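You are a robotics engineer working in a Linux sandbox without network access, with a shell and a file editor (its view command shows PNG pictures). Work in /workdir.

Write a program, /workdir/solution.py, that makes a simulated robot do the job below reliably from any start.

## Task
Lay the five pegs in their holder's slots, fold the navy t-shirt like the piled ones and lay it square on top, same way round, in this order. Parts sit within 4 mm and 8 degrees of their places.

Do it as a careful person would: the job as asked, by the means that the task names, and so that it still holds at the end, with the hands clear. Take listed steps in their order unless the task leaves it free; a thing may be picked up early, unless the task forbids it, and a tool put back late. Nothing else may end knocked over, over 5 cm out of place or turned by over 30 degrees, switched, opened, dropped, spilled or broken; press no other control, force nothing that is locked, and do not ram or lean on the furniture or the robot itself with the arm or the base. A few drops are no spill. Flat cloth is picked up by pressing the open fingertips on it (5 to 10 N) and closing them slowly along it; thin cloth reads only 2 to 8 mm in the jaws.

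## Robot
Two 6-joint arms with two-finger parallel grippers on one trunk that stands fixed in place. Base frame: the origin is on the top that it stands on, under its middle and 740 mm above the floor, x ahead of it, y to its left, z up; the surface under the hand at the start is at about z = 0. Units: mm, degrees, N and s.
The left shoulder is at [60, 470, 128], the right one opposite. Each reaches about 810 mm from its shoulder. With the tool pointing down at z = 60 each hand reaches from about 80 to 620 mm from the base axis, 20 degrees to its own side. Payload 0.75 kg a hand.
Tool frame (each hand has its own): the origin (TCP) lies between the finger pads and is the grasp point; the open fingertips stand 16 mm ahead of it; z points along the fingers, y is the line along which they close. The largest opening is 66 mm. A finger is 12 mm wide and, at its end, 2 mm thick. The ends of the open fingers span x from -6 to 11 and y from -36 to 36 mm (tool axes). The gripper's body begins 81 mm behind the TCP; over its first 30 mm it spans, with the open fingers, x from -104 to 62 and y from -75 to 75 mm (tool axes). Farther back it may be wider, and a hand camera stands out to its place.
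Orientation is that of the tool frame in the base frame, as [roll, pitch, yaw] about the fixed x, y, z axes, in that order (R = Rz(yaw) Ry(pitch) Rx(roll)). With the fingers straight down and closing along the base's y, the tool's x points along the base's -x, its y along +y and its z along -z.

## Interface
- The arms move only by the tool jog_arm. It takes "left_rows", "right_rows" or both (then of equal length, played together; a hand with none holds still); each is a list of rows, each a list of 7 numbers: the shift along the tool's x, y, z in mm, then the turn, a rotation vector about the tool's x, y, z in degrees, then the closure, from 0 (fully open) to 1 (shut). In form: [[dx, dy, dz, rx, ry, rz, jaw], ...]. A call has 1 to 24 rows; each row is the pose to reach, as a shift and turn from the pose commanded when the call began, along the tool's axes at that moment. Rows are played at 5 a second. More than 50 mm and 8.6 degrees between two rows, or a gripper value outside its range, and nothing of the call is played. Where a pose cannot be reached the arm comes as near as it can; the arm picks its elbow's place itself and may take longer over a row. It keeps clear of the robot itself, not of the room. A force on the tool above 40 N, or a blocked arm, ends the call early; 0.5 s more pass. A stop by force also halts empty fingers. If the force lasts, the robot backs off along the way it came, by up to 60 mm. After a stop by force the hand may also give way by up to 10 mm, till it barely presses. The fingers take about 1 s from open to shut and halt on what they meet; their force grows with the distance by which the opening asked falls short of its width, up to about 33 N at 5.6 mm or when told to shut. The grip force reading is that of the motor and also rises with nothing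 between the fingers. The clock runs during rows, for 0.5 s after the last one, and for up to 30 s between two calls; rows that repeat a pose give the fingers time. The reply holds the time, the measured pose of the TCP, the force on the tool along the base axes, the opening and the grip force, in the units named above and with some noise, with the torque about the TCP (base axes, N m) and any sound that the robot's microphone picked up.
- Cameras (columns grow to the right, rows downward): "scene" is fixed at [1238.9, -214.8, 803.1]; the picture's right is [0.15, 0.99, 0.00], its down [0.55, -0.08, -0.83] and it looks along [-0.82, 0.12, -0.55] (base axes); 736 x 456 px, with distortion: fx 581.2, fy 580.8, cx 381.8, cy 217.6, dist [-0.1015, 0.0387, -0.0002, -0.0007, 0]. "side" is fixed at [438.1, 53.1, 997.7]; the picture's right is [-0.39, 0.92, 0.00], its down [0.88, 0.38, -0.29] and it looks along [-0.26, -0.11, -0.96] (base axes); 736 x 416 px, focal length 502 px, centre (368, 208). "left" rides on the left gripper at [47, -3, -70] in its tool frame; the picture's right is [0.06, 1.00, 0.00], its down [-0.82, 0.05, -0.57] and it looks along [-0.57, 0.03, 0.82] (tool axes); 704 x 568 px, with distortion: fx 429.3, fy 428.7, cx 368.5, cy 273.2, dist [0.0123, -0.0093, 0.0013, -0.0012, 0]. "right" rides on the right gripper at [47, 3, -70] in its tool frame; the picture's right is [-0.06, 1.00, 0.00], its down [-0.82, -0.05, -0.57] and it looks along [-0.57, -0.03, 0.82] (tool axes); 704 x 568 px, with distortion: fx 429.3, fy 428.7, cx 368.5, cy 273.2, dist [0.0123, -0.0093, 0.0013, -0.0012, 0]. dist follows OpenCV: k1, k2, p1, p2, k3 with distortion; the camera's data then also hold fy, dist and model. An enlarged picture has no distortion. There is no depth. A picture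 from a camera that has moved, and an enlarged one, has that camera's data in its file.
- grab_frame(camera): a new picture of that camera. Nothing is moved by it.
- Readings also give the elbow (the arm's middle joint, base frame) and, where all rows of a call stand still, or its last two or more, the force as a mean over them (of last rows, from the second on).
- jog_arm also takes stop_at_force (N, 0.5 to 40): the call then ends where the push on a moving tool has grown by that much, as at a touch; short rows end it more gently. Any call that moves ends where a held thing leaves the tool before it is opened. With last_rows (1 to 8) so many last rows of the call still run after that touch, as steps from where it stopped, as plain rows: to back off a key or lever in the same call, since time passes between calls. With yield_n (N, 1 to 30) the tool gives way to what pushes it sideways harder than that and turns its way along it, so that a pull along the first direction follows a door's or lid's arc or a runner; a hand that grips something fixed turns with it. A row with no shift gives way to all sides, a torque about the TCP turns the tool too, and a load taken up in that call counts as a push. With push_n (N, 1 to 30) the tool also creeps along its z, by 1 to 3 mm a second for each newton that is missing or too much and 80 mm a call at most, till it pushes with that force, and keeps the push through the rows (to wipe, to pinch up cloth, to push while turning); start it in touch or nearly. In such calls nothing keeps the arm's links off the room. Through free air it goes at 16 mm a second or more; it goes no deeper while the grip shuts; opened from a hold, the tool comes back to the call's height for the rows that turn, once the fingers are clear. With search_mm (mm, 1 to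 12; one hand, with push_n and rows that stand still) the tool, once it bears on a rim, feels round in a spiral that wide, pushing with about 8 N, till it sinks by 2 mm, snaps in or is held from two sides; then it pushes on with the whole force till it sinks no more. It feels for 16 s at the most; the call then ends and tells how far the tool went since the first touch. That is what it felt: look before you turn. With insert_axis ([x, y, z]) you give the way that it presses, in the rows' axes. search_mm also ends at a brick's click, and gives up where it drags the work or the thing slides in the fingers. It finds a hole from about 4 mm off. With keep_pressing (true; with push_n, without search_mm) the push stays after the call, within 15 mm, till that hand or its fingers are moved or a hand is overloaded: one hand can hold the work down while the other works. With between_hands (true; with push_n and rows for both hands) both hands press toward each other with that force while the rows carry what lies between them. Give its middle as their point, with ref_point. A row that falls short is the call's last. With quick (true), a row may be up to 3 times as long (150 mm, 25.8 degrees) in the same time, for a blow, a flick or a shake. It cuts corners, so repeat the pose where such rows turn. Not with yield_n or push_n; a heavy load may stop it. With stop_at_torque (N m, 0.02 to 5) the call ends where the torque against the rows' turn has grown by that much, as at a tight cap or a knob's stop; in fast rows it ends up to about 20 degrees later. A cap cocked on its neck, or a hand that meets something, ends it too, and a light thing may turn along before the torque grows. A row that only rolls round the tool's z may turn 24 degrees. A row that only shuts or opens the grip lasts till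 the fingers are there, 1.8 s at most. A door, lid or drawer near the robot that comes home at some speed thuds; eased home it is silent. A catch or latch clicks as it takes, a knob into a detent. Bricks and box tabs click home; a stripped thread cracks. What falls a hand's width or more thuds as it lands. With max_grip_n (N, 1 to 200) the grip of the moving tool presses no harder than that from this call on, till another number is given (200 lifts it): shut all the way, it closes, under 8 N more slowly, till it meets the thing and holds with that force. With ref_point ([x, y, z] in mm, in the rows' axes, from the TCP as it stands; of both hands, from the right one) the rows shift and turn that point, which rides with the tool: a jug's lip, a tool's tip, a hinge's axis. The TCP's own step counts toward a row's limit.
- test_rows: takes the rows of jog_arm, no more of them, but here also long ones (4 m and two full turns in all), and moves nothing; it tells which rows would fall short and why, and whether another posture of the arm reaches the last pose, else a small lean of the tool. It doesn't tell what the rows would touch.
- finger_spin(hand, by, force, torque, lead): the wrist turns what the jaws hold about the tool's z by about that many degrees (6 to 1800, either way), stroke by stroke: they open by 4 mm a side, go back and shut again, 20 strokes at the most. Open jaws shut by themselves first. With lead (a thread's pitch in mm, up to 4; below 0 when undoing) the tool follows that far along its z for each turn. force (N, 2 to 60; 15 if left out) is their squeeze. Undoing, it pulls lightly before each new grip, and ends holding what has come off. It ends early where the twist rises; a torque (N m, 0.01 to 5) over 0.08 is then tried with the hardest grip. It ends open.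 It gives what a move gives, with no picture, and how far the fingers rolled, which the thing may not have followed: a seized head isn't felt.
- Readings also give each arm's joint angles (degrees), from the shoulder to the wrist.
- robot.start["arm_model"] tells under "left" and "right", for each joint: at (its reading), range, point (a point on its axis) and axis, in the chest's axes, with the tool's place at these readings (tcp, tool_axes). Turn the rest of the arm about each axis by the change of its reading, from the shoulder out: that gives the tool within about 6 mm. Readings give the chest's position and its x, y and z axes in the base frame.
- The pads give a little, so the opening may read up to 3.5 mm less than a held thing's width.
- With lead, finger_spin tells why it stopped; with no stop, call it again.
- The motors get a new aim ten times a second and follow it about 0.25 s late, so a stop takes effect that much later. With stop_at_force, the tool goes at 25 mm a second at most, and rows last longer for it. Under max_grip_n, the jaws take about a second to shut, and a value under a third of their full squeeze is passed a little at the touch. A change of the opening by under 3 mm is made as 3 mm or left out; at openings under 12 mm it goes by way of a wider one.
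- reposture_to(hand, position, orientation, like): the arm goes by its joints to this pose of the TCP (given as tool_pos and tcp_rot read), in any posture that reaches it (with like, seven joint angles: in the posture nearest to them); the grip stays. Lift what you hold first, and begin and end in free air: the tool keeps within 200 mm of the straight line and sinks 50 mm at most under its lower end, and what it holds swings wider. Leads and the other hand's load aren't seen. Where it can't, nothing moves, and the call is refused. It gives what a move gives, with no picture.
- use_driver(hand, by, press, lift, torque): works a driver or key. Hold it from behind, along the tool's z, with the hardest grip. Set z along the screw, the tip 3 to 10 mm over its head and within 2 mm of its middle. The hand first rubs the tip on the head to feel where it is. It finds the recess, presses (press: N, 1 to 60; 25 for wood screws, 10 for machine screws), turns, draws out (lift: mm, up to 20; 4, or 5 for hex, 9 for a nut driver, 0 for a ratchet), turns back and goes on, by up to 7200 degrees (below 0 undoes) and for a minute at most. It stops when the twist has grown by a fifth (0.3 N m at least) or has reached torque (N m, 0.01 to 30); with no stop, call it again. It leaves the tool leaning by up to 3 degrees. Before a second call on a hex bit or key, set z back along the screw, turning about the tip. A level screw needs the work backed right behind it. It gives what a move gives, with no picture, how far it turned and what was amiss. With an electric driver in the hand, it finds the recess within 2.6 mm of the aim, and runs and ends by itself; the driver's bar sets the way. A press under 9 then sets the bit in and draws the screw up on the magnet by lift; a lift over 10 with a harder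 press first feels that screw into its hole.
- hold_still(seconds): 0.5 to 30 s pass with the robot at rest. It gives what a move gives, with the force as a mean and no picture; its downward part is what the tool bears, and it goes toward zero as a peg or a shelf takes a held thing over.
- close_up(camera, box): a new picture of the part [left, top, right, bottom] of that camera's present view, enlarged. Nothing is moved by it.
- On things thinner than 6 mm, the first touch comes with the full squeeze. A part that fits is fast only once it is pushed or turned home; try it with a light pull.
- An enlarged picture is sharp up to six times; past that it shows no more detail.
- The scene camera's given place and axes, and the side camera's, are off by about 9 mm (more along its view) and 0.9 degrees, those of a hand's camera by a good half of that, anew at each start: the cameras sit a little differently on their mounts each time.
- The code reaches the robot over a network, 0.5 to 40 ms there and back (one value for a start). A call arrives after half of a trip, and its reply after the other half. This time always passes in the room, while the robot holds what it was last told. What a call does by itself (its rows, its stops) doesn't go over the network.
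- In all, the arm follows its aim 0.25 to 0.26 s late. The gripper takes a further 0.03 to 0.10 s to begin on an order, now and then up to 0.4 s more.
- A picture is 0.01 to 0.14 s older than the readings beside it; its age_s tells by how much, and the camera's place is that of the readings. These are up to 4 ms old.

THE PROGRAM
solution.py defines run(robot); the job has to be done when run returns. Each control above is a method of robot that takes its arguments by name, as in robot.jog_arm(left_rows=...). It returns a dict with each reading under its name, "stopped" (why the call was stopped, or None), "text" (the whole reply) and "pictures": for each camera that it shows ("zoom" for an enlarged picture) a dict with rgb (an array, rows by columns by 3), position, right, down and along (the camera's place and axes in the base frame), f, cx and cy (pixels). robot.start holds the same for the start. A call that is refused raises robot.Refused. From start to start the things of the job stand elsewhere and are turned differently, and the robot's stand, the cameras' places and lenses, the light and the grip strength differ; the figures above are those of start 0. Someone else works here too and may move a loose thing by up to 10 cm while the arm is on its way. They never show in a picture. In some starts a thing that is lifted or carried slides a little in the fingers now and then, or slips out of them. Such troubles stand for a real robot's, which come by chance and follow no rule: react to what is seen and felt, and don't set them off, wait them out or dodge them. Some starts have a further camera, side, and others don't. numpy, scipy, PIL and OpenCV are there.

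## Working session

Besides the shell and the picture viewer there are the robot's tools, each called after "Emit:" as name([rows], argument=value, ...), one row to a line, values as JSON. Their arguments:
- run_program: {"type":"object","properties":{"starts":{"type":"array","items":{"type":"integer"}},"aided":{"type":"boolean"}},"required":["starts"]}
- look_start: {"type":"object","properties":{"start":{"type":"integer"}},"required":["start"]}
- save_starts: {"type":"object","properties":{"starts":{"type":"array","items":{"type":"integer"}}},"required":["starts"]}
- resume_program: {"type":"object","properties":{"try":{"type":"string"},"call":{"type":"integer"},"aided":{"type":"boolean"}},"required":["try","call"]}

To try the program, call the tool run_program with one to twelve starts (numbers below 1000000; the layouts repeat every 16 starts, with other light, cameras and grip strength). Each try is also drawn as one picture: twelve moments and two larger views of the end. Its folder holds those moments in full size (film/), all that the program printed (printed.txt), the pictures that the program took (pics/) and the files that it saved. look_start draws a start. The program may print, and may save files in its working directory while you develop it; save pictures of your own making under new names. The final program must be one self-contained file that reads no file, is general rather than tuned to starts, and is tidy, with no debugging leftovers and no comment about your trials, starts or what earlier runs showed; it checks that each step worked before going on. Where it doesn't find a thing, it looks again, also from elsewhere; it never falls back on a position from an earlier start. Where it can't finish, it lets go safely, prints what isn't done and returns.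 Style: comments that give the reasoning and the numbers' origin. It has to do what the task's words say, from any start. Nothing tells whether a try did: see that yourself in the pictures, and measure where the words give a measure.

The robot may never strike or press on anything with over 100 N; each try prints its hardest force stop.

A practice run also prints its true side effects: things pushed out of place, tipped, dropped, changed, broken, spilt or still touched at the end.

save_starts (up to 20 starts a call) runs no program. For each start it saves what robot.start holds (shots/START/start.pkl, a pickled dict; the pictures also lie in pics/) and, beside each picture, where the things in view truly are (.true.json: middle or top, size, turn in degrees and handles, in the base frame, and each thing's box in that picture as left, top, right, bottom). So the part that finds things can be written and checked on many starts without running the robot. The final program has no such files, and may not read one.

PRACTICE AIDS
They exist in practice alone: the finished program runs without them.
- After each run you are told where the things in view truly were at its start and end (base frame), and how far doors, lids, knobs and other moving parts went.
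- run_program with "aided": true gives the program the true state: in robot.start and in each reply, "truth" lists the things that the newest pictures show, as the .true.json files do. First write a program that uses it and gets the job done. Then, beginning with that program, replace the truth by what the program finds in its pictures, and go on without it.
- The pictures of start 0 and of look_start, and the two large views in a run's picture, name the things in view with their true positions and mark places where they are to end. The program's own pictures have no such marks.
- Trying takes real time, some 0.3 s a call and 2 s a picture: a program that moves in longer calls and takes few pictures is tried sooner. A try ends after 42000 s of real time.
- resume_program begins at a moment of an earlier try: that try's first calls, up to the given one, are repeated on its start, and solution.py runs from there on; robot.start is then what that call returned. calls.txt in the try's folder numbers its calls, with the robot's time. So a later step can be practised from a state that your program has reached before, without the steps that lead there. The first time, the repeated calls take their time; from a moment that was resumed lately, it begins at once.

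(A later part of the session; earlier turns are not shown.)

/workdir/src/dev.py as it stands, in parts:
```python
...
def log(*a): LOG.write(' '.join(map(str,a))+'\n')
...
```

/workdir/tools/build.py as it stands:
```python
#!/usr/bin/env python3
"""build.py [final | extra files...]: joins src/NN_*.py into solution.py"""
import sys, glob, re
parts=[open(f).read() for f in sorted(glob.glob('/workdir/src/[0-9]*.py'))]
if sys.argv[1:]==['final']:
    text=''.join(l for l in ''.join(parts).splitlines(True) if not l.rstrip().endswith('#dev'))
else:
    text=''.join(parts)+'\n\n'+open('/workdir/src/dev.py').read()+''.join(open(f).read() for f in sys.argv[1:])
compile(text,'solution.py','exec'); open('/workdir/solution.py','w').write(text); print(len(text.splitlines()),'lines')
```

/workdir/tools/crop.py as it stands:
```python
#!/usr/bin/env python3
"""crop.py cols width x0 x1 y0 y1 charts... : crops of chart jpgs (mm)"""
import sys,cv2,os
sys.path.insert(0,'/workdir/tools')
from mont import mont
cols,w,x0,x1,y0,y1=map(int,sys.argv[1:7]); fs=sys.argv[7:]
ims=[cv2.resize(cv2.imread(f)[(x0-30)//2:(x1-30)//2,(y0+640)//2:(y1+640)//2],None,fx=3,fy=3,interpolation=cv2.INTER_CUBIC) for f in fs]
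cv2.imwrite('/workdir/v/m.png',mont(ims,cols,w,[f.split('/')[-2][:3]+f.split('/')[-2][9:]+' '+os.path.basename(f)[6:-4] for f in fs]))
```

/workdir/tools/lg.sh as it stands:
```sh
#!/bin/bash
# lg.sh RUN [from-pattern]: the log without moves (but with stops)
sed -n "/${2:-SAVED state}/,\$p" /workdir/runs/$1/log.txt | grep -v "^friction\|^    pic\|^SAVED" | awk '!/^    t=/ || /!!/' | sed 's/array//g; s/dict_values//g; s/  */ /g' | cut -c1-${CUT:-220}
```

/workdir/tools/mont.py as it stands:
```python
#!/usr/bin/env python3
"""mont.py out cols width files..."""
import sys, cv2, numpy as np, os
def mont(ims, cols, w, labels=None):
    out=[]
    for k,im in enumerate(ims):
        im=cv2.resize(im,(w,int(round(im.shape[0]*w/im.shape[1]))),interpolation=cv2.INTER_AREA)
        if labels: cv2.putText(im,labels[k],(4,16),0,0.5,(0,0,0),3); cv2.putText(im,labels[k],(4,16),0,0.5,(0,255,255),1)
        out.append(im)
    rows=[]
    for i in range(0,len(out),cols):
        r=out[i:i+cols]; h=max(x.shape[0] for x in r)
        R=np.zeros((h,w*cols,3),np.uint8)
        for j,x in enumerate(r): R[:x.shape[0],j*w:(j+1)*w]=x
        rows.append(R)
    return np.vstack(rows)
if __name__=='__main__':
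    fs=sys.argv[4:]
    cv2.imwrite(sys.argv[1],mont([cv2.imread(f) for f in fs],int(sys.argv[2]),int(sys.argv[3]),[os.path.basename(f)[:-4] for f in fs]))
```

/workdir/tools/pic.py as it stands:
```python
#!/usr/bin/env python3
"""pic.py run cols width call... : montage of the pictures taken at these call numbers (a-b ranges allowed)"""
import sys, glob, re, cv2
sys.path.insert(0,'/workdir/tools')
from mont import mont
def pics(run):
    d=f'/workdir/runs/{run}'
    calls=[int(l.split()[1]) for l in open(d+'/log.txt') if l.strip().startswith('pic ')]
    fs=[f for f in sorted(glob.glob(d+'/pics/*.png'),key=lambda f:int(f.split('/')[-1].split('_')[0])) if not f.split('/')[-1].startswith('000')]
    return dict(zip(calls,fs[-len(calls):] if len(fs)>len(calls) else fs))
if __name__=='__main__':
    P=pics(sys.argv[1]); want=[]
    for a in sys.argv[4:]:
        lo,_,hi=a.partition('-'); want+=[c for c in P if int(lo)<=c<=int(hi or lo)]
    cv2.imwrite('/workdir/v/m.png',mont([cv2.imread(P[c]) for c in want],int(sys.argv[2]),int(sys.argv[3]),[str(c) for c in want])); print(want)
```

```bash
cd /workdir; CUT=250 tools/lg.sh 062_start12
```

```text
table 574.0 -522.0
 slide holder [ 294.1 -215.9] 93.6 133 TRUE (290,-213,94)
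 stroke 2 [ 303. -355.6] 94
 slide holder [ 303.8 -361.4] 93.3 -13 TRUE (301,-360,94)
 pile [351.5 584. ] -19.7 [1.6 2.7 4.2]
==== DONE room t 361.8 w 427
 corner right [347.3 135.3] [348. 139.2] TRUE [[398, 302, 6], [368, 258, 2], [334, 318, 1], [330, 139, 7]] [298, 250, 2] 0.2 top 80.0
 pinch [('right', 2.5, ([348.7, 171.4, 10.6]), ([2.7, 5.4]), 34)]
 corner left [330. -10.] [327.7 -17.3] TRUE [[299, -283, 2], [301, -33, 2], [275, -52, 1], [318, -359, 320]] [278, -294, 77] 0.23 top 335.0
 pinch [('left', 5.0, ([332.8, -39.4, 5.6]), ([ 2.8, -5.4]), 24)]
 chord 437.736123464502
 span 473.0580438341381 ([32.23134609923168, 22.710610066630203])
HANG 124 [163.7 60. ] TRUE [[249, 65, 168], [241, 233, 398], [242, 217, 288], [251, -263, 419]] [229, -49, 249] 0.2 top 436.0
 loose end 346.3333333333333 68.0 TRUE [[321, 73, 2], [159, 251, 29], [239, 208, 3], [171, -271, 50]] [254, -56, 2] 0.35 top 67.0
PRINT Shirt: the shirt hangs rolled up
==== DONE bad t 421.3 w 1068
 slide holder [ 303.6 -361.6] 93.3 -14 TRUE (301,-360,94)
==== DONE room t 428.0 w 1075
 corner right [350.3 66. ] [352.5 71. ] TRUE [[321, 73, 2], [158, 262, 1], [239, 208, 3], [174, -263, 10]] [254, -55, 2] 0.35 top 43.0
 pinch [('right', 4.0, ([328.5, 81.5, 5.8]), ([2.5, 5.5]), 24)]
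 corner left [330. -10.] [268.1 -41.1] TRUE [[322, -338, 324], [370, -312, 54], [269, -36, 7], [341, -309, 1]] [287, -126, 2] 0.19 top 342.0
 corner left [268.1 -41.1] [267.4 -39.4] TRUE [[322, -338, 324], [370, -312, 54], [269, -36, 7], [341, -309, 1]] [287, -126, 2] 0.19 top 342.0
 pinch [('left', 4.3, ([293.5, -69.2, 6. ]), ([ 3.5, -5.2]), 24)]
 chord 422.24199837659046
 span 462.2084830214151 ([26.17339628954694, 39.61812068903797])
HANG 139 [ 85.7 -104. ] TRUE [[255, -236, 412], [287, -32, 231], [244, 251, 408], [235, -106, 69]] [227, 148, 197] 0.18 top 434.0
 loose end 462.3333333333333 -113.16666666666667 TRUE [[178, -237, 39], [360, -49, 12], [158, 272, 36], [462, -112, 5]] [360, 154, 15] 0.59 top 62.0
 corner right [ 460. -120.] [ 460.9 -121.5] TRUE [[178, -234, 25], [360, -48, 12], [158, 273, 36], [461, -112, 5]] [360, 155, 15] 0.59 top 62.0
 pinch [('right', 4.3, ([ 436.6, -113.3, 5.7]), ([0.6, 2.7]), 24)]
 span 462.6735553490696 ([25.708323961892447, 39.61812068903797])
HANG 327 [ 50.2 -147.3] TRUE [[251, -154, 65], [215, 179, 75], [243, 252, 407], [254, -242, 403]] [280, 26, 315] 0.16 top 433.0
 corner left [210. 165.] [193.8 179.1] TRUE [[189, -148, 2], [183, 185, 3], [469, 262, 1], [481, -241, 31]] [495, 30, 2] 0.67 top 62.0
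 pinch [('left', 3.2, ([219.7, 167. , 5.6]), ([ 1.7, -3. ]), 24)]
 span 473.66576862399427 ([25.708323961892447, 28.625907414113293])
HANG 190 [ 71.8 117.1] TRUE [[216, 37, 161], [236, 243, 404], [249, 136, 73], [254, -248, 401]] [245, -126, 174] 0.19 top 431.0
 loose end 476.7142857142857 126.0 TRUE [[338, 37, 2], [154, 257, 32], [478, 129, 11], [176, -264, 33]] [382, -134, 2] 0.63 top 63.0
 corner left [460. 120.] [478.5 132.3] TRUE [[338, 37, 2], [145, 261, 1], [478, 129, 11], [176, -264, 32]] [382, -134, 2] 0.65 top 62.0
 pinch [('left', 4.0, ([455.6, 122.7, 6.3]), ([ 1.6, -5.3]), 24)]
 span 477.4483444513044 ([25.708323961892447, 24.84333158680314])
HANG 343 [ 56.1 135.9] TRUE [[249, -156, 65], [240, 181, 67], [255, 252, 412], [253, -250, 403]] [265, 1, 287] 0.16 top 434.0
LAID TRUE [[84, -161, 2], [84, 180, 3], [372, 258, 9], [375, -251, 1]] [366, 7, 2] 0.68 top 42.0
 pinch [('left', 4.3, ([411.8, 88.6, 8.2]), ([ 2.8, -2.4]), 30), ('right', 2.2, ([409.8, -87.4, 7.2]), ([2.8, 3.6]), 30)]
DRAWN TRUE [[202, -148, 2], [223, 204, 7], [551, 225, 1], [577, -236, -13]] [568, -8, -51] 0.8 top 23.0
CHECK [569.7 -10.8] -1.7 [ 5.7 10. 12.1 18.8] TRUE [[77, -175, 2], [88, 184, 5], [474, 251, 9], [469, -261, 5]] [555, -11, 2] 0.98 top 22.0
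FACE left [542.3 161.6 243.2] 0.0110993385
FACE right [ 548.3 -172.7 232.8] 0.01253891
==== DONE spread t 571.1 w 3345
 hem corner [-465.8 177.2]
 pinch [('left', 3.2, ([111.8, 170.6, 5.2]), ([-3.4, -1.1]), 24)]
 hem corner [-465.8 -177.1]
 pinch [('right', 0.0, ([ 100.4, -163.8, 5.2]), ([-4.6, 1.7]), 24)]
 pinch [('right', 2.5, ([ 106.2, -161.1, 5.4]), ([1.2, 4.4]), 24)]
 cuffs ([([-113.3, 258. ]), ([-108. , -256.2])]) ([([-146.7, 252.5]), ([-142.1, -253.3])]) TRUE [[101, -28, 11], [107, 14, 24], [439, 248, 9], [434, -260, 5]] [551, -9, 3] 0.78 top 28.0
 pinch [('right', 2.9, ([ 420.9, -240.4, 4.8]), ([6.5, 6.6]), 24)]
 pinch [('left', 2.2, ([427.2, 228.5, 5.6]), ([ 2.9, -5.2]), 24)]
CHECK [563.4 -12.8] -1.4 [ 4.4 13.3 14.6 25.8] TRUE [[108, -22, 9], [126, -1, 17], [467, -40, 32], [467, 5, 18]] [553, -9, 2] 0.5 top 36.0
==== DONE sides t 651.8 w 4200
 pinch [('left', 3.2, ([100.3, 57.5, 6.9]), ([ 4.3, -5. ]), 28), ('right', 2.9, ([ 98.3, -78.3, 6. ]), ([4.5, 7.3]), 28)]
 held ([([-464.7, 59.3]), ([-463.5, -76.5])])
CHECK [564.2 -7.7] 1.3 [ 2.9 7. 9.7 12.3] TRUE [[560, -69, 4], [537, 41, 6], [453, -40, 22], [452, 7, 17]] [542, -8, 2] 0.27 top 40.0
==== DONE half t 670.5 w 4466
 pile [352.5 583.9] -20.3 [1.2 2.4 4.4]
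 slide pile [352.5 583.9] -20.3 248 TRUE (337,583,-19) (330,593,-21)
 stroke 3 [293.2 241. ] 1
 t=689.4 w=4488 #439 n=24 l tip=[306.2 451.4 21.6] miss=[19.5 75.3 11.6] F=[-2.6 -0.9 0.5] w=65.9 !! stopped in row 22 (left hand): the force on the tool passed its limit at 40 N (the readings are from after the stop); the commanded pose is now the m
 pile [324.1 342.3] 5.5 [3.1 5.8 7.7]
 slide pile [324.1 342.3] 5.5 85 TRUE (314,336,9) (301,349,7)
 stroke 3 [323. 286.4] -8
 pile [329.5 286.8] -5.1 [2.6 5.2 6.9]
 slide pile [329.5 286.8] -5.1 10 TRUE (319,282,-2) (313,302,-4)
CHECK [564.7 -7.5] 1.5 [ 3.2 7.1 9.7 13.5] TRUE [[560, -69, 4], [537, 41, 6], [453, -40, 22], [452, 7, 17]] [542, -8, 2] 0.27 top 40.0
==== DONE fetch t 714.2 w 4515
 pinch [('left', 6.8, ([352.7, 71.3, 8.9]), ([ 9.1, -0.4]), 20), ('right', 7.6, ([353.2, -88.9, 9.9]), ([3. , 5.5]), 20)]
 held ([([-210. , 84.2]), ([-213.5, -76. ])]) 229.87320963964626 176.24262859331057
==== DONE stack t 735.0 w 5001
STACK [ 0.9 -6.6 7. 3. ] [6.1 9.6] 16.453390655764252 TRUE [[203, 232, 52], [236, 354, 62], [281, 270, 47], [287, 322, 52]] [206, 288, 48] 0.28 top 79.0 TRUE (319,282,-2) (313,302,-4) BOX {'corners': [[102.0, -95.0], [114.0, 99.0], [-102.0, 115.0], [
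 pile [327.6 287.9] -4.8 [3.4 5.4 8.5]
 slide pile [327.6 287.9] -4.8 295 TRUE (319,282,-2) (313,302,-4)
 stroke 1 [327.1 371.8] 5
 pile [330.3 375.3] 0.2 [3. 5.9 7.6]
 slide pile [330.3 375.3] 0.2 209 TRUE (322,370,3) (311,372,1)
 stroke 1 [347. 556.3] -11
 pile [349.3 560.2] -16.0 [3.3 5.4 7.1]
 slide pile [349.3 560.2] -16.0 22 TRUE (336,554,-13) (327,564,-15)
 stroke 1 [357.8 586.8] -19
 pile [359.9 593. ] -24.6 [3.4 5.3 6.7]
 slide pile [359.9 593. ] -24.6 11 TRUE (345,587,-22) (337,591,-24)
 slide holder [ 303.7 -361.3] 93.4 142 TRUE (301,-360,94)
 stroke 0 [ 295.5 -221.5] 93
 slide holder [ 295. -218.5] 94.1 -1 TRUE (291,-216,94)
 slot 0 0.86 [36.7 -2.4 -2.2] [-38.8 4. 2.5]
 slot 1 0.86 [-38.8 0. -0.8] [37.1 2.4 2.1]
 slot 2 0.87 [36.4 0.5 -0.7] [-39.5 0.9 4. ]
 slot 3 0.89 [37. 0.5 0.1] [-38.7 -5.1 -0.2]
 slot 4 0.9 [36.5 -0.3 0.8] [-39.4 -3.3 2.1]
filled [np.True_, np.True_, np.True_, np.True_, np.True_] [ 295.8 -216.8 0. ] 93.5 TRUE 0,31,z14,t0 -1,-32,z14,t0 -1,66,z14,t0 -1,-67,z14,t0 -1,0,z14,t0
PRINT All done.
```

```bash
cd /workdir && CUT=250 tools/lg.sh 062_start13
```

```text
table 576.0 -524.0
 slide holder [ 403.1 -451.4] 88.8 -106 TRUE (409,-446,-90)
 pile [351.1 343.9] 10.4 [1.4 3. 4.9]
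==== DONE room t 260.1 w 314
 corner right [352.6 -94.8] [351.7 -96.6] TRUE [[368, 82, 6], [351, 31, 2], [302, 80, 1], [346, -94, 7]] [286, 4, 2] 0.2 top 80.0
 pinch [('right', 4.0, ([356.8, -61.4, 4.9]), ([2.8, 4.6]), 24)]
 pile [352.7 343.5] 11.6 [1.3 2.6 4.4]
 slide pile [352.7 343.5] 11.6 83 TRUE (351,345,14) (337,344,11)
 stroke 1 [343.6 412.8] 3
 pile [349.9 412.1] -0.3 [1.7 3.2 5.4]
 slide pile [349.9 412.1] -0.3 -8 TRUE (347,414,1) (336,416,0)
 corner left [330. -10.] [417.4 -61.5] TRUE [[316, -230, 2], [369, -92, 2], [270, -104, 1], [314, -351, 326]] [316, -317, 97] 0.24 top 340.0
 corner left [417.4 -61.5] [413.1 -61.7] TRUE [[316, -230, 2], [369, -92, 2], [270, -104, 1], [314, -351, 326]] [316, -317, 97] 0.23 top 340.0
 pinch [('left', 4.3, ([416. , -81.4, 13.6]), ([ 4. , -7.4]), 24)]
 chord 415.16134538202334
 span 472.5457949993332 ([35.595689271488716, 19.858515729178052])
HANG 103 [137.7 28. ] TRUE [[274, 28, 163], [231, 235, 344], [228, 225, 213], [244, -256, 414]] [244, -45, 241] 0.15 top 437.0
 loose end 372.44444444444446 19.77777777777778 TRUE [[372, 32, 2], [203, 237, 2], [303, 224, 1], [163, -272, 45]] [289, -46, 2] 0.39 top 70.0
PRINT Shirt: the shirt hangs rolled up
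==== DONE bad t 344.4 w 1457
 slide holder [ 403.1 -451.4] 88.8 -107 TRUE (409,-446,-90)
==== DONE room t 351.7 w 1463
 corner right [392.3 -6. ] [392.6 -8. ] TRUE [[387, 2, 2], [154, 152, 2], [255, 178, 1], [182, -314, 4]] [320, -91, 2] 0.44 top 46.0
 pinch [('right', 4.0, ([370.1, -14.5, 4.9]), ([2.1, 3.5]), 24)]
 corner left [330. -10.] [300.4 0.1] TRUE [[332, -332, 313], [356, -328, 22], [289, 9, 5], [293, -280, 1]] [317, -68, 2] 0.21 top 341.0
 pinch [('left', 3.2, ([308.4, -14.6, 6. ]), ([ 4.4, -4.6]), 24)]
 chord 457.35049710786893
 span 485.0 ([23.37419756793022, 16.777004290366722])
HANG 215 [ 93.4 -57.1] TRUE [[259, -241, 398], [281, -25, 181], [251, 260, 415], [241, -109, 76]] [257, 154, 185] 0.18 top 435.0
 loose end 468.6666666666667 -121.33333333333333 TRUE [[180, -256, 32], [383, -30, 14], [168, 275, 45], [475, -117, 1]] [380, 153, 12] 0.59 top 65.0
 corner right [ 460. -120.] [ 468.4 -130.6] TRUE [[180, -255, 2], [382, -29, 14], [167, 276, 44], [475, -117, 1]] [380, 153, 12] 0.6 top 64.0
 pinch [('right', 4.7, ([ 447.8, -126.1, 4.5]), ([ 3.8, -0.1]), 24)]
 span 485.0 ([21.02094102379982, 16.777004290366722])
HANG 336 [ 45.4 157.3] TRUE [[243, -160, 62], [260, 174, 65], [250, 260, 413], [258, -239, 406]] [277, 20, 312] 0.14 top 434.0
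 corner left [210. 165.] [197.5 170.9] TRUE [[187, -146, 6], [199, 176, 2], [538, 267, 1], [487, -238, 30]] [495, 25, 2] 0.72 top 61.0
 pinch [('left', 5.8, ([226. , 161.7, 5.3]), ([ 4. , -4.3]), 24)]
 span 477.0048773476647 ([21.02094102379982, 29.974181628535476])
HANG 194 [ 75.2 121.4] TRUE [[221, 51, 171], [252, 247, 415], [258, 142, 82], [255, -235, 406]] [254, -121, 179] 0.17 top 436.0
 loose end 482.2857142857143 133.14285714285714 TRUE [[327, 52, 2], [165, 260, 45], [486, 137, 10], [177, -249, 35]] [384, -125, 2] 0.61 top 67.0
 corner left [460. 120.] [480.9 137.9] TRUE [[327, 52, 2], [127, 253, 2], [486, 137, 10], [176, -249, 35]] [384, -125, 2] 0.63 top 67.0
 pinch [('left', 4.0, ([457. , 131. , 6.8]), ([ 1., -1.]), 24)]
 span 482.14342134592954 ([21.02094102379982, 24.83563763027066])
HANG 335 [63.1 90.6] TRUE [[237, -153, 63], [244, 179, 69], [257, 255, 418], [256, -238, 405]] [306, 8, 300] 0.21 top 434.0
LAID TRUE [[95, -153, 14], [93, 181, 2], [366, 271, 8], [358, -253, 2]] [451, 11, 2] 0.74 top 27.0
 pinch [('left', 2.2, ([442.9, 89.6, 5.9]), ([ 5.9, -1.4]), 30), ('right', 0.0, ([436.3, -90.4, 5.4]), ([3.3, 0.6]), 30)]
 pinch [('right', 3.2, ([438.4, -88.9, 5.1]), ([5.4, 2.1]), 30)]
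DRAWN TRUE [[160, -162, 13], [167, 179, 2], [536, 267, 9], [537, -253, 1]] [583, 9, -54] 0.91 top 21.0
CHECK [569.2 -0.3] -0.3 [ 5. 11.5 13.3 18.7] TRUE [[84, -172, 9], [90, 178, 2], [463, 269, 9], [466, -260, 1]] [562, 6, 2] 1.0 top 16.0
FACE left [551.7 161.6 246.7] 0.011456966
FACE right [ 551.8 -171.2 229.8] 0.012154579
==== DONE spread t 509.8 w 3917
 hem corner [-465.2 176.3]
 pinch [('left', 2.2, ([107.6, 165.7, 4.9]), ([-3.1, -3.9]), 24)]
 hem corner [-465.2 -175.7]
 pinch [('right', 2.2, ([ 106. , -165.3, 5.6]), ([-3.2, 0.2]), 24)]
 cuffs ([([-119.8, 261.9]), ([-120.3, -266.6])]) ([([-151.8, 247.5]), ([-158.4, -256.5])]) TRUE [[100, -18, 16], [110, 22, 18], [429, 256, 10], [427, -250, 1]] [556, 3, 2] 0.78 top 28.0
 pinch [('right', 4.3, ([ 407.2, -241.8, 4.5]), ([3.5, 1.8]), 24)]
 pinch [('left', 3.2, ([415.2, 230.4, 5. ]), ([ 2.8, -5. ]), 24)]
CHECK [562.6 12.2] -0.3 [ 4.5 9.4 13. 22.5] TRUE [[111, -28, 17], [119, 15, 15], [466, -28, 30], [465, 35, 17]] [560, 24, 2] 0.5 top 35.0
==== DONE sides t 577.6 w 4566
 pinch [('left', 4.0, ([98.7, 77.6, 6. ]), ([ 2.7, -4.4]), 28), ('right', 6.8, ([107.6, -63.8, 7.8]), ([5.7, 4.2]), 28)]
 held ([([-464.2, 63.3]), ([-454.6, -78.1])])
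CHECK [561.5 11.6] -0.9 [ 2.2 4.6 7.2 14.2] TRUE [[563, -28, 9], [543, 96, 6], [456, -32, 16], [454, 36, 18]] [551, 27, 2] 0.26 top 42.0
==== DONE half t 597.6 w 4896
 pile [349.6 411.7] -0.3 [1.4 2.9 5. ]
 slide pile [349.6 411.7] -0.3 141 TRUE (347,414,1) (336,416,0)
 stroke 3 [332.3 287.3] -15
 pile [348.6 293. ] -9.9 [1.2 2.7 4.6]
 slide pile [348.6 293. ] -9.9 12 TRUE (346,295,-8) (337,310,-9)
CHECK [562.2 11.9] -0.8 [ 2.3 4.9 6.9 14.6] TRUE [[563, -28, 9], [543, 96, 6], [456, -32, 16], [454, 36, 18]] [551, 27, 2] 0.26 top 42.0
==== DONE fetch t 624.1 w 4927
 pinch [('left', 7.6, ([349.5, 94.3, 11.4]), ([ 5.4, -3.9]), 20), ('right', 7.2, ([352.5, -66.4, 8.9]), ([4.7, 1.4]), 20)]
 held ([([-213.9, 79.2]), ([-208.5, -81.4])]) 228.22131494645416 176.7849912420448
==== DONE stack t 644.5 w 5365
STACK [-0.7 1.7 5.3 3.7] [6. 2.] 13.210224574173708 TRUE [[232, 264, 48], [263, 365, 60], [299, 275, 46], [303, 320, 51]] [232, 317, 43] 0.28 top 79.0 TRUE (346,295,-8) (337,310,-9) BOX {'corners': [[103.0, -103.0], [115.0, 91.0], [-98.0, 117.0], [-1
 pile [348. 293.5] -9.8 [2.7 4.5 6.7]
 slide pile [348. 293.5] -9.8 68 TRUE (346,295,-8) (337,310,-9)
 stroke 1 [349.4 349.3] 7
 pile [349.9 345.8] 2.9 [2.4 4.3 6.2]
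 slide pile [349.9 345.8] 2.9 21 TRUE (348,348,5) (333,349,3)
 stroke 1 [348.8 359.8] 6
 pile [348.3 354.5] 3.1 [2.4 4.5 7. ]
 slide pile [348.3 354.5] 3.1 21 TRUE (348,357,5) (332,357,3)
 stroke 3 [349.6 340.5] 7
 pile [351.7 341.7] 9.6 [2.5 4.2 6.3]
 slide pile [351.7 341.7] 9.6 2 TRUE (351,344,12) (337,340,10)
 slot 0 0.85 [-38.8 0.1 -1.5] [37.2 -1.3 -2.3]
 slot 1 0.85 [-38.6 -0.7 -2.3] [37.4 0.2 -0.4]
 slot 2 0.88 [-38. 0.6 0.5] [38. 0.8 0.9]
 slot 3 0.88 [-38.9 0.8 0.7] [37.1 0.9 2.5]
 slot 4 0.88 [-38.3 -0.2 1.2] [37.7 -0. 1.7]
filled [np.True_, np.True_, np.True_, np.True_, np.True_] [ 403.1 -451.1 0. ] 88.8 TRUE 2,67,z14,t0 0,-68,z14,t0 0,0,z14,t0 1,-35,z14,t0 2,33,z14,t0
PRINT All done.
```

```bash
cd /workdir && cp solution.py v/solution_062.py && echo "def run(robot): pass" > exp/nop.py && python3 tools/build.py exp/nop.py; ls -la --time-style=full-iso runs/062_start12/log.txt runs/062_start13/log.txt; grep -n "#43[6-9] \|#44[0-1] " runs/062_start12/log.txt | cut -c1-330
```

```text
2393 lines
-rw-r--r-- 1 agent agent 59813 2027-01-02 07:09:30.748547494 +0000 runs/062_start12/log.txt
-rw-r--r-- 1 agent agent 52094 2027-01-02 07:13:34.055194889 +0000 runs/062_start13/log.txt
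665:    t=682.2 w=4476 #437 n=18 l tip=[392.2 717.   57.6] miss=[-0.7 -0.2  2.6] F=[0.5 0.9 1.3] w=65.9
666:    t=684.5 w=4478 #438 n=2 l tip=[393.  717.2  11.7] miss=[0.2 0.  1.7] F=[0.6 0.7 1.4] w=65.9
667:    t=689.4 w=4488 #439 n=24 l tip=[306.2 451.4  21.6] miss=[19.5 75.3 11.6] F=[-2.6 -0.9  0.5] w=65.9 !! stopped in row 22 (left hand): the force on the tool passed its limit at 40 N (the readings are from after the stop); the commanded pose is now the measured one ['stopped in row 22 (left hand): the force on the tool pass
668:    t=690.7 w=4489 #440 n=4 l tip=[307.3 478.4 147.9] miss=[ 1.4  2.  -2.1] F=[ 0.4 -1.  -2.6] w=65.9
669:    t=692.8 w=4491 #441 n=8 l tip=[292.  393.5 294.3] miss=[0.6 4.1 0.6] F=[-2.4  1.8 -1.8] w=65.9
```

Emit:
resume_program(try="062_start12", call=1, aided=true)

```text
start 12: the program ran to its end; ended at 1 s after 0 calls; force stops 0; side effects: none; picture: runs/063_start12/film.png
truly, at the start (base frame, mm): peg holder middle [286.0, -221.0, 8.0], turned 95.0 degrees; line peg middle [286.0, -103.0, 8.0], turned 159.0 degrees; line peg middle [514.0, 51.0, 8.0], turned 88.0 degrees; line peg middle [387.0, -89.0, 8.0], turned 150.0 degrees; line peg middle [495.0, -49.0, 8.0], turned -74.0 degrees; line peg middle [403.0, 5.0, 8.0], turned 151.0 degrees; navy t-shirt middle [341.0, 284.0, 26.0], its own corners (two of the hem, then the upper outer ends) [[398.0, 302.0, 6.0], [368.0, 258.0, 2.0], [334.0, 318.0, 1.0], [330.0, 139.0, 7.0]], the middle of its top edge [298.0, 250.0, 2.0], 20% lying open
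truly, at the end (base frame, mm): peg holder middle [286.0, -221.0, 8.0], turned 95.0 degrees; line peg middle [286.0, -103.0, 8.0], turned 159.0 degrees; line peg middle [514.0, 51.0, 8.0], turned 88.0 degrees; line peg middle [387.0, -89.0, 8.0], turned 150.0 degrees; line peg middle [495.0, -49.0, 8.0], turned -74.0 degrees; line peg middle [403.0, 5.0, 8.0], turned 151.0 degrees; navy t-shirt middle [341.0, 284.0, 26.0], its own corners (two of the hem, then the upper outer ends) [[398.0, 302.0, 6.0], [368.0, 258.0, 2.0], [334.0, 318.0, 1.0], [330.0, 139.0, 7.0]], the middle of its top edge [298.0, 250.0, 2.0], 20% lying open
```

View /workdir/runs/062_start12/film.png

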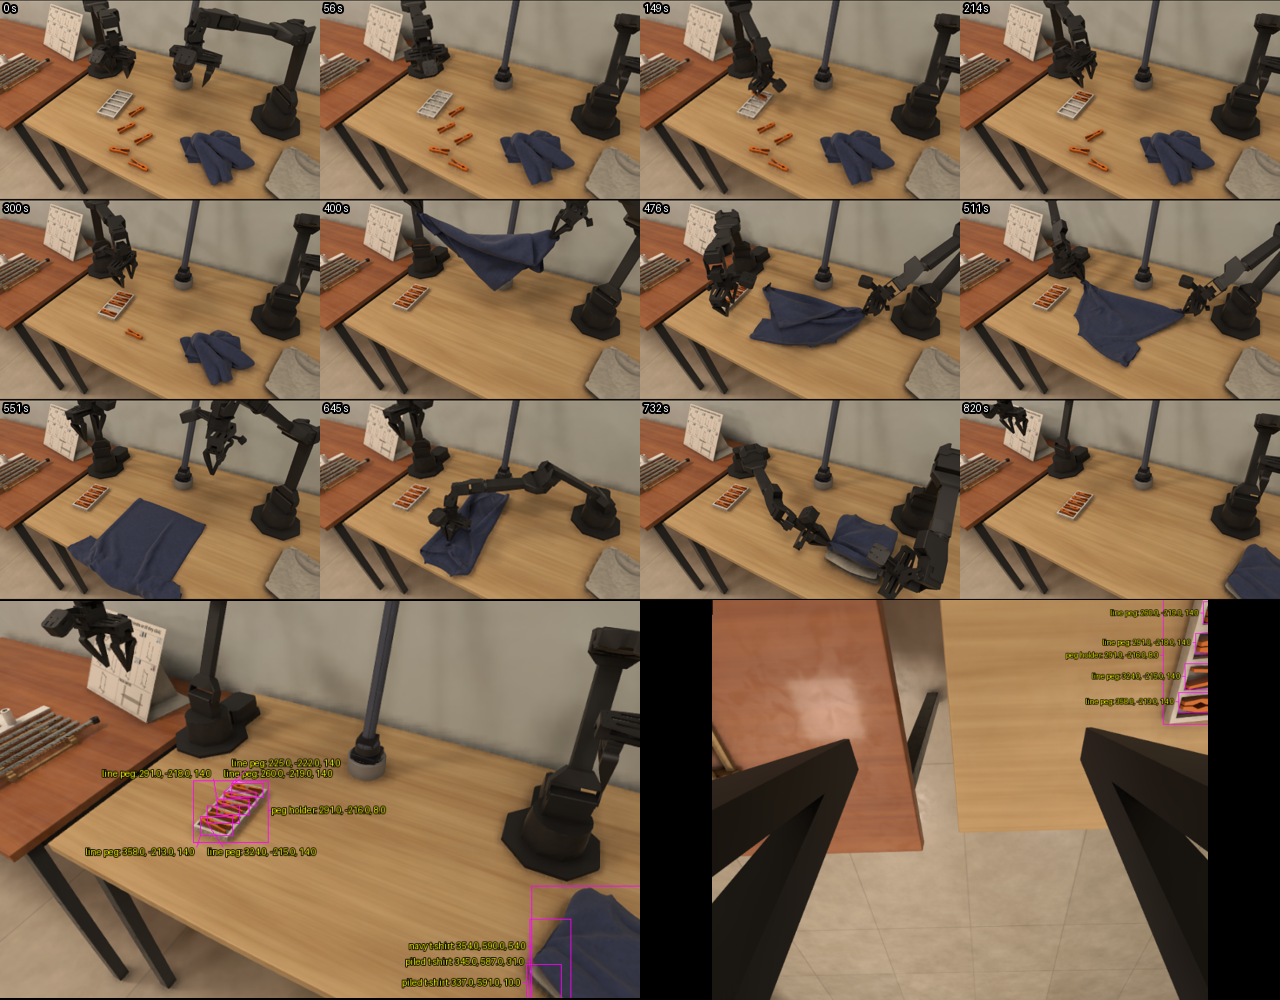

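```bash
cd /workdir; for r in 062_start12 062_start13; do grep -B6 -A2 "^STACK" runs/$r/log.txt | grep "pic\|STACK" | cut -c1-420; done
cat > tools/stack.py <<'E'
#!/usr/bin/env python3
"""stack.py runs... : the views of the finished stack"""
import sys,cv2
sys.path.insert(0,'/workdir/tools')
from mont import mont
from pic import pics
ims=[];lab=[]
for r in sys.argv[1:]:
    L=open(f'/workdir/runs/{r}/log.txt').read().split('\n'); P=pics(r)
    for i,l in enumerate(L):
        if l.startswith('STACK'):
            b=[int(x.split()[1]) for x in L[:i] if x.startswith('    pic')][-2:]; a=[int(x.split()[1]) for x in L[i:] if x.startswith('    pic')][1:2]
            for c in b+a: ims.append(cv2.imread(P[c])); lab.append(f'{r} {c}')
cv2.imwrite('/workdir/v/m.png',mont(ims,3,640,lab))
E
python3 tools/stack.py 062_start12 062_start13
```

```text
    pic 468 left
    pic 470 left
STACK [ 0.9 -6.6  7.   3. ] [6.1 9.6] 16.453390655764252 TRUE [[203, 232, 52], [236, 354, 62], [281, 270, 47], [287, 322, 52]] [206, 288, 48] 0.28 top 79.0 TRUE (319,282,-2) (313,302,-4) BOX {'corners': [[102.0, -95.0], [114.0, 99.0], [-102.0, 115.0], [-108.0, -96.0]], 'own_corners': [[-114.0, -54.0], [-85.0, 69.0], [-38.0, -13.0], [-33.0, 39.0]], 'centre': [8.0, 7.0], 'neck': [-113.0, 2.0]}
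    pic 471 scene
    pic 472 scene
    pic 396 left
    pic 398 left
STACK [-0.7  1.7  5.3  3.7] [6. 2.] 13.210224574173708 TRUE [[232, 264, 48], [263, 365, 60], [299, 275, 46], [303, 320, 51]] [232, 317, 43] 0.28 top 79.0 TRUE (346,295,-8) (337,310,-9) BOX {'corners': [[103.0, -103.0], [115.0, 91.0], [-98.0, 117.0], [-106.0, -102.0]], 'own_corners': [[-109.0, -47.0], [-92.0, 58.0], [-44.0, -26.0], [-46.0, 19.0]], 'centre': [5.0, 1.0], 'neck': [-116.0, 6.0]}
    pic 399 scene
    pic 400 scene
```

View /workdir/v/m.png

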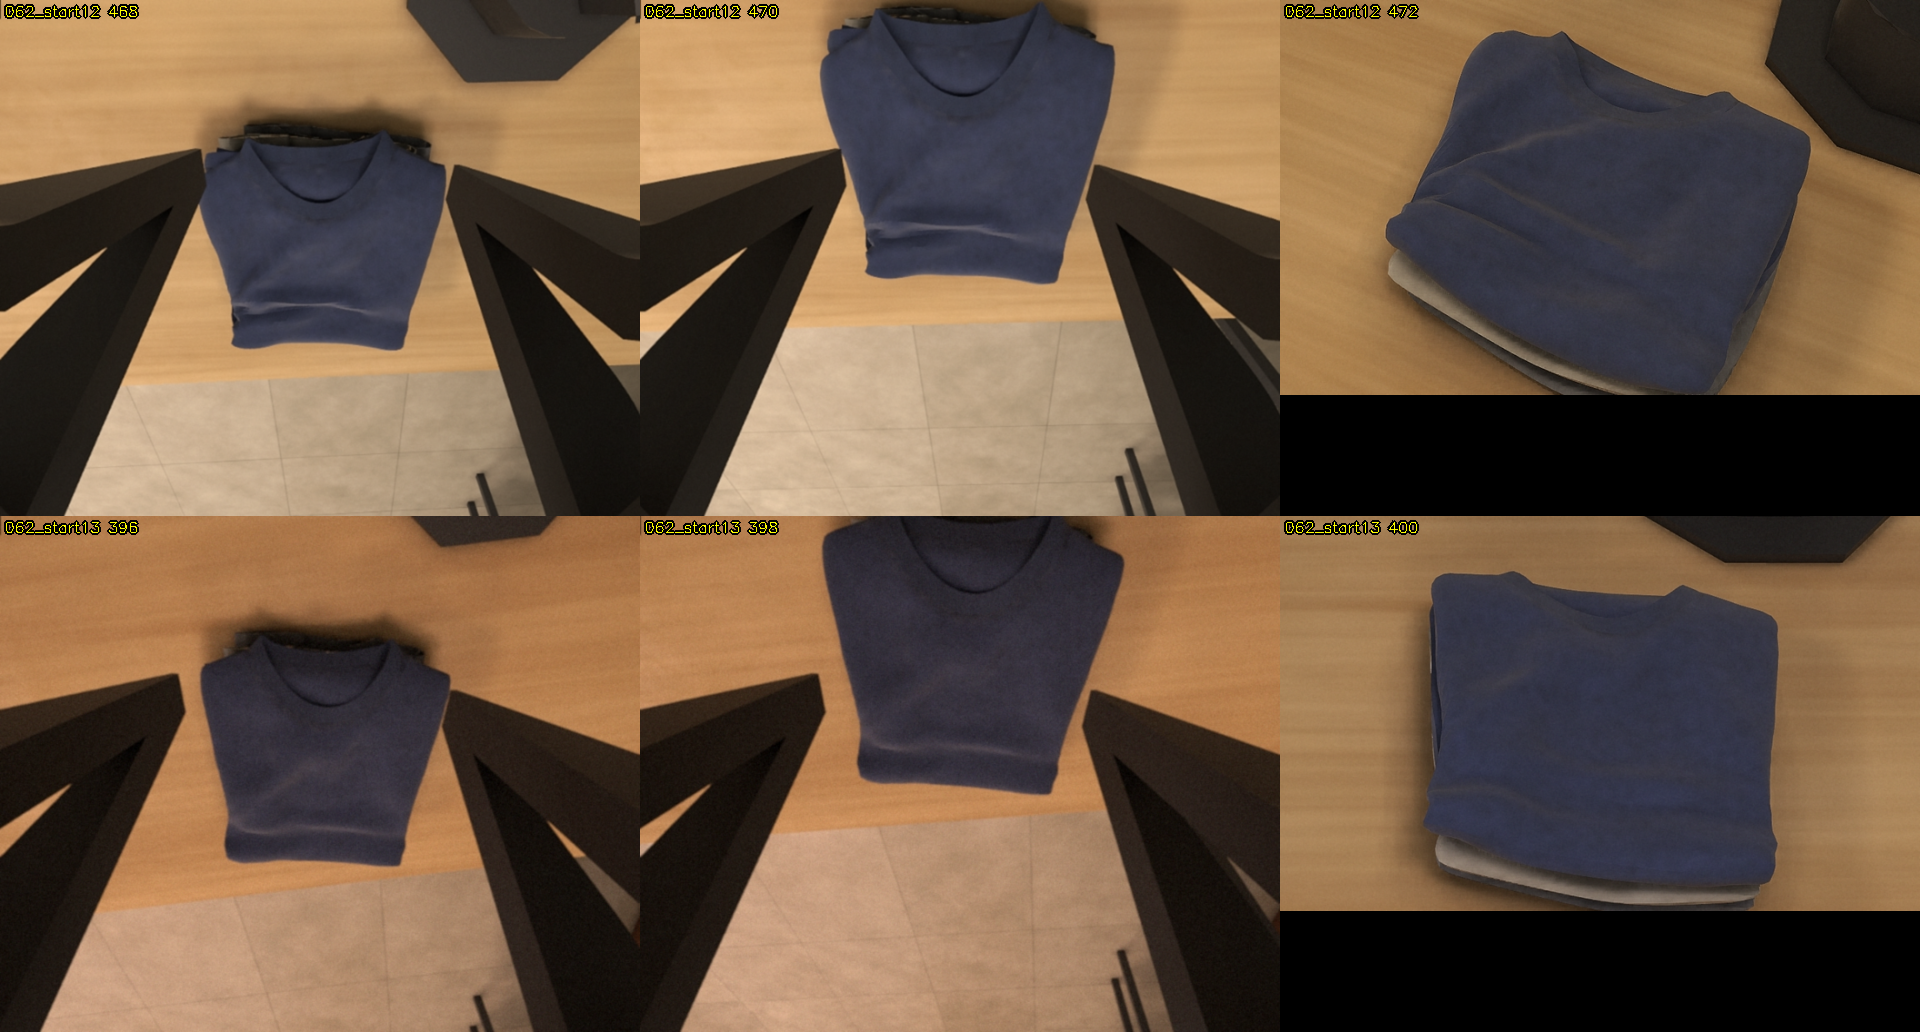

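```bash
cd /workdir && for r in 062_start12 062_start13; do ls runs/$r/chart_* | tail -19 | sed 's#.*/##' | tr '\n' ' '; echo; grep -B1 "^CHECK" runs/$r/log.txt | grep pic | tr '\n' ' '; echo; done
```

```text
chart_340_18.jpg chart_344_19.jpg chart_352_20.jpg chart_358_21.jpg chart_368_22.jpg chart_376_23.jpg chart_405_24.jpg chart_423_25.jpg chart_433_26.jpg chart_436_27.jpg chart_442_28.jpg chart_444_29.jpg chart_450_30.jpg chart_454_31.jpg chart_470_32.jpg chart_474_33.jpg chart_481_34.jpg chart_487_35.jpg chart_493_36.jpg 
    pic 376 scene     pic 423 scene     pic 433 scene     pic 454 scene 
chart_266_19.jpg chart_274_20.jpg chart_276_21.jpg chart_280_22.jpg chart_288_23.jpg chart_294_24.jpg chart_309_25.jpg chart_317_26.jpg chart_341_27.jpg chart_359_28.jpg chart_369_29.jpg chart_372_30.jpg chart_378_31.jpg chart_382_32.jpg chart_398_33.jpg chart_402_34.jpg chart_410_35.jpg chart_416_36.jpg chart_422_37.jpg 
    pic 317 scene     pic 359 scene     pic 369 scene     pic 382 scene 
```

```bash
cd /workdir && A=runs/062_start12; B=runs/062_start13; python3 tools/crop.py 4 480 50 620 -290 290 $A/chart_376_23.jpg $A/chart_405_24.jpg $A/chart_423_25.jpg $A/chart_433_26.jpg $B/chart_317_26.jpg $B/chart_341_27.jpg $B/chart_359_28.jpg $B/chart_369_29.jpg
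```

```text
(no output)
```

View /workdir/v/m.png

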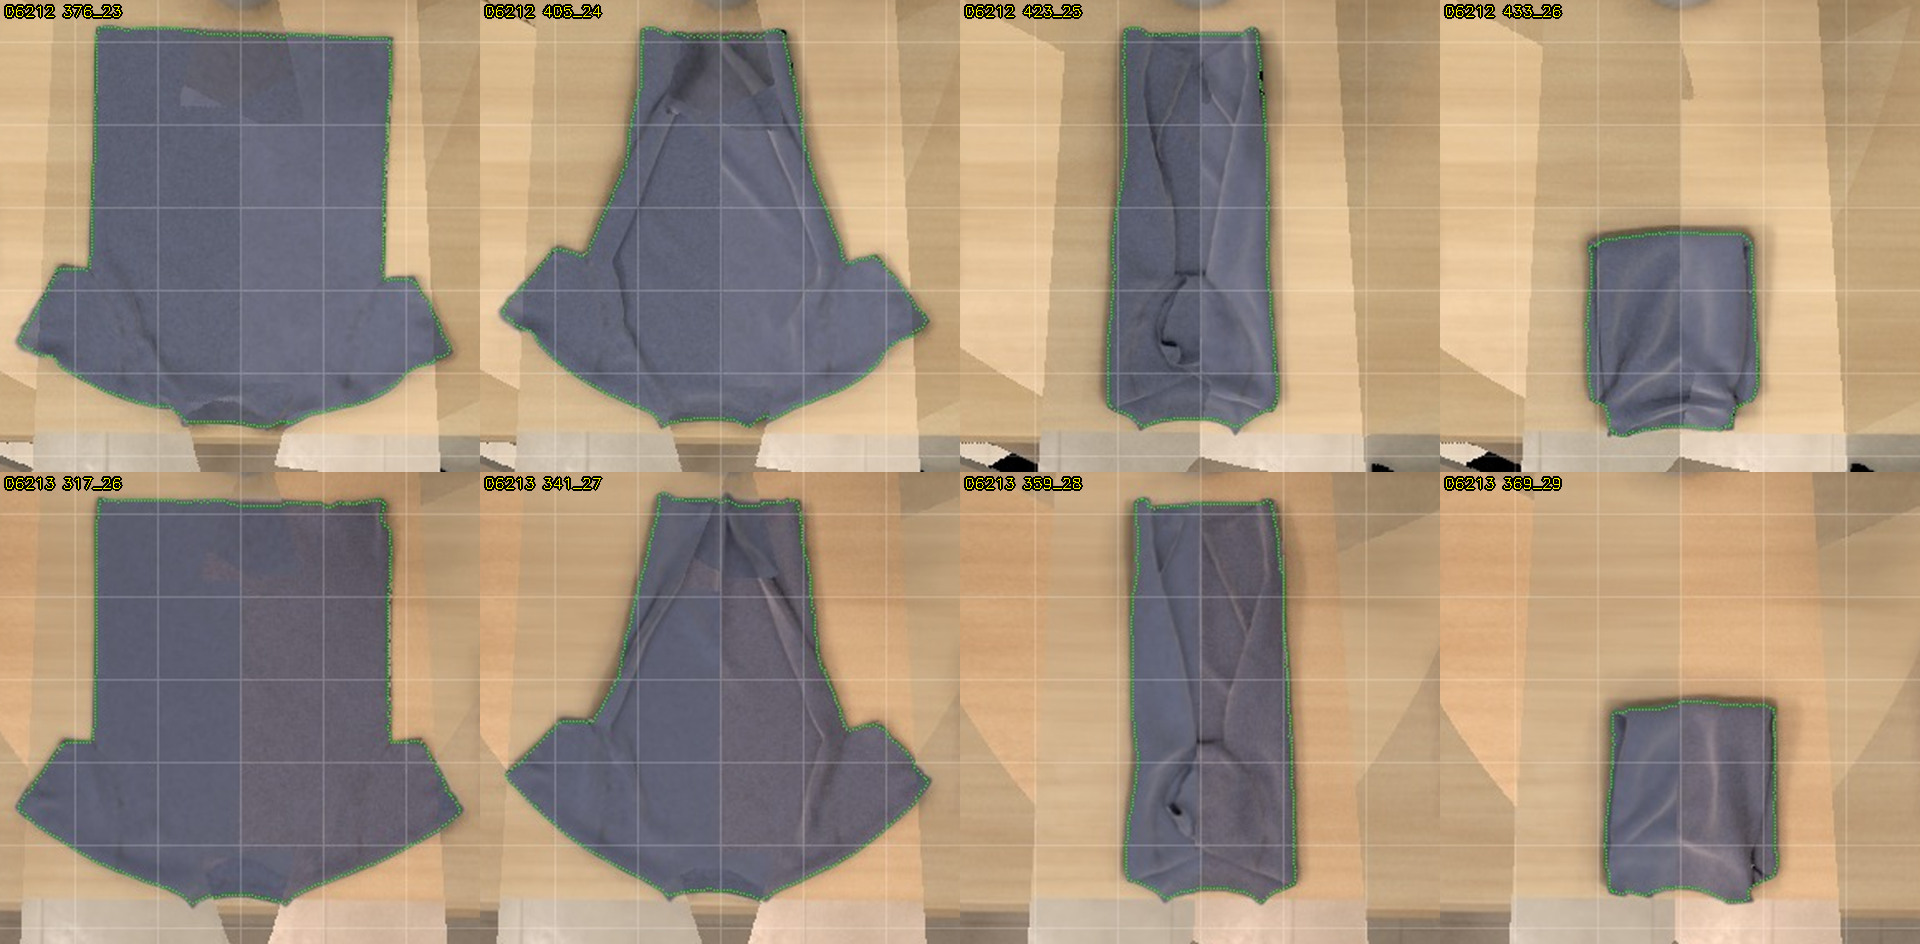

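```bash
cd /workdir && for r in 062_start12 062_start13; do ls runs/$r/chart_* | head -14 | sed 's#.*/##' | tr '\n' ' '; echo; grep -B1 "corner left" runs/$r/log.txt | grep pic | head -4| tr '\n' ' '; echo; done
```

```text
chart_238_01.jpg chart_249_02.jpg chart_251_03.jpg chart_255_04.jpg chart_265_05.jpg chart_273_06.jpg chart_275_07.jpg chart_284_08.jpg chart_290_09.jpg chart_300_10.jpg chart_303_11.jpg chart_311_12.jpg chart_313_13.jpg chart_317_14.jpg 
    pic 265 scene     pic 300 scene     pic 303 scene     pic 330 scene 
chart_171_01.jpg chart_176_02.jpg chart_178_03.jpg chart_182_04.jpg chart_190_05.jpg chart_192_06.jpg chart_198_07.jpg chart_201_08.jpg chart_204_09.jpg chart_212_10.jpg chart_214_11.jpg chart_223_12.jpg chart_229_13.jpg chart_239_14.jpg 
    pic 201 scene     pic 204 scene     pic 239 scene     pic 266 scene 
```

```bash
cd /workdir && A=runs/062_start12; B=runs/062_start13; python3 tools/crop.py 4 480 130 560 -380 200 $A/chart_265_05.jpg $B/chart_204_09.jpg runs/057_start14/chart_204_05.jpg runs/057_start15/chart_208_05.jpg $A/chart_303_11.jpg $B/chart_239_14.jpg runs/057_start14/chart_296_20.jpg runs/057_start15/chart_318_25.jpg
```

```text
(no output)
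```

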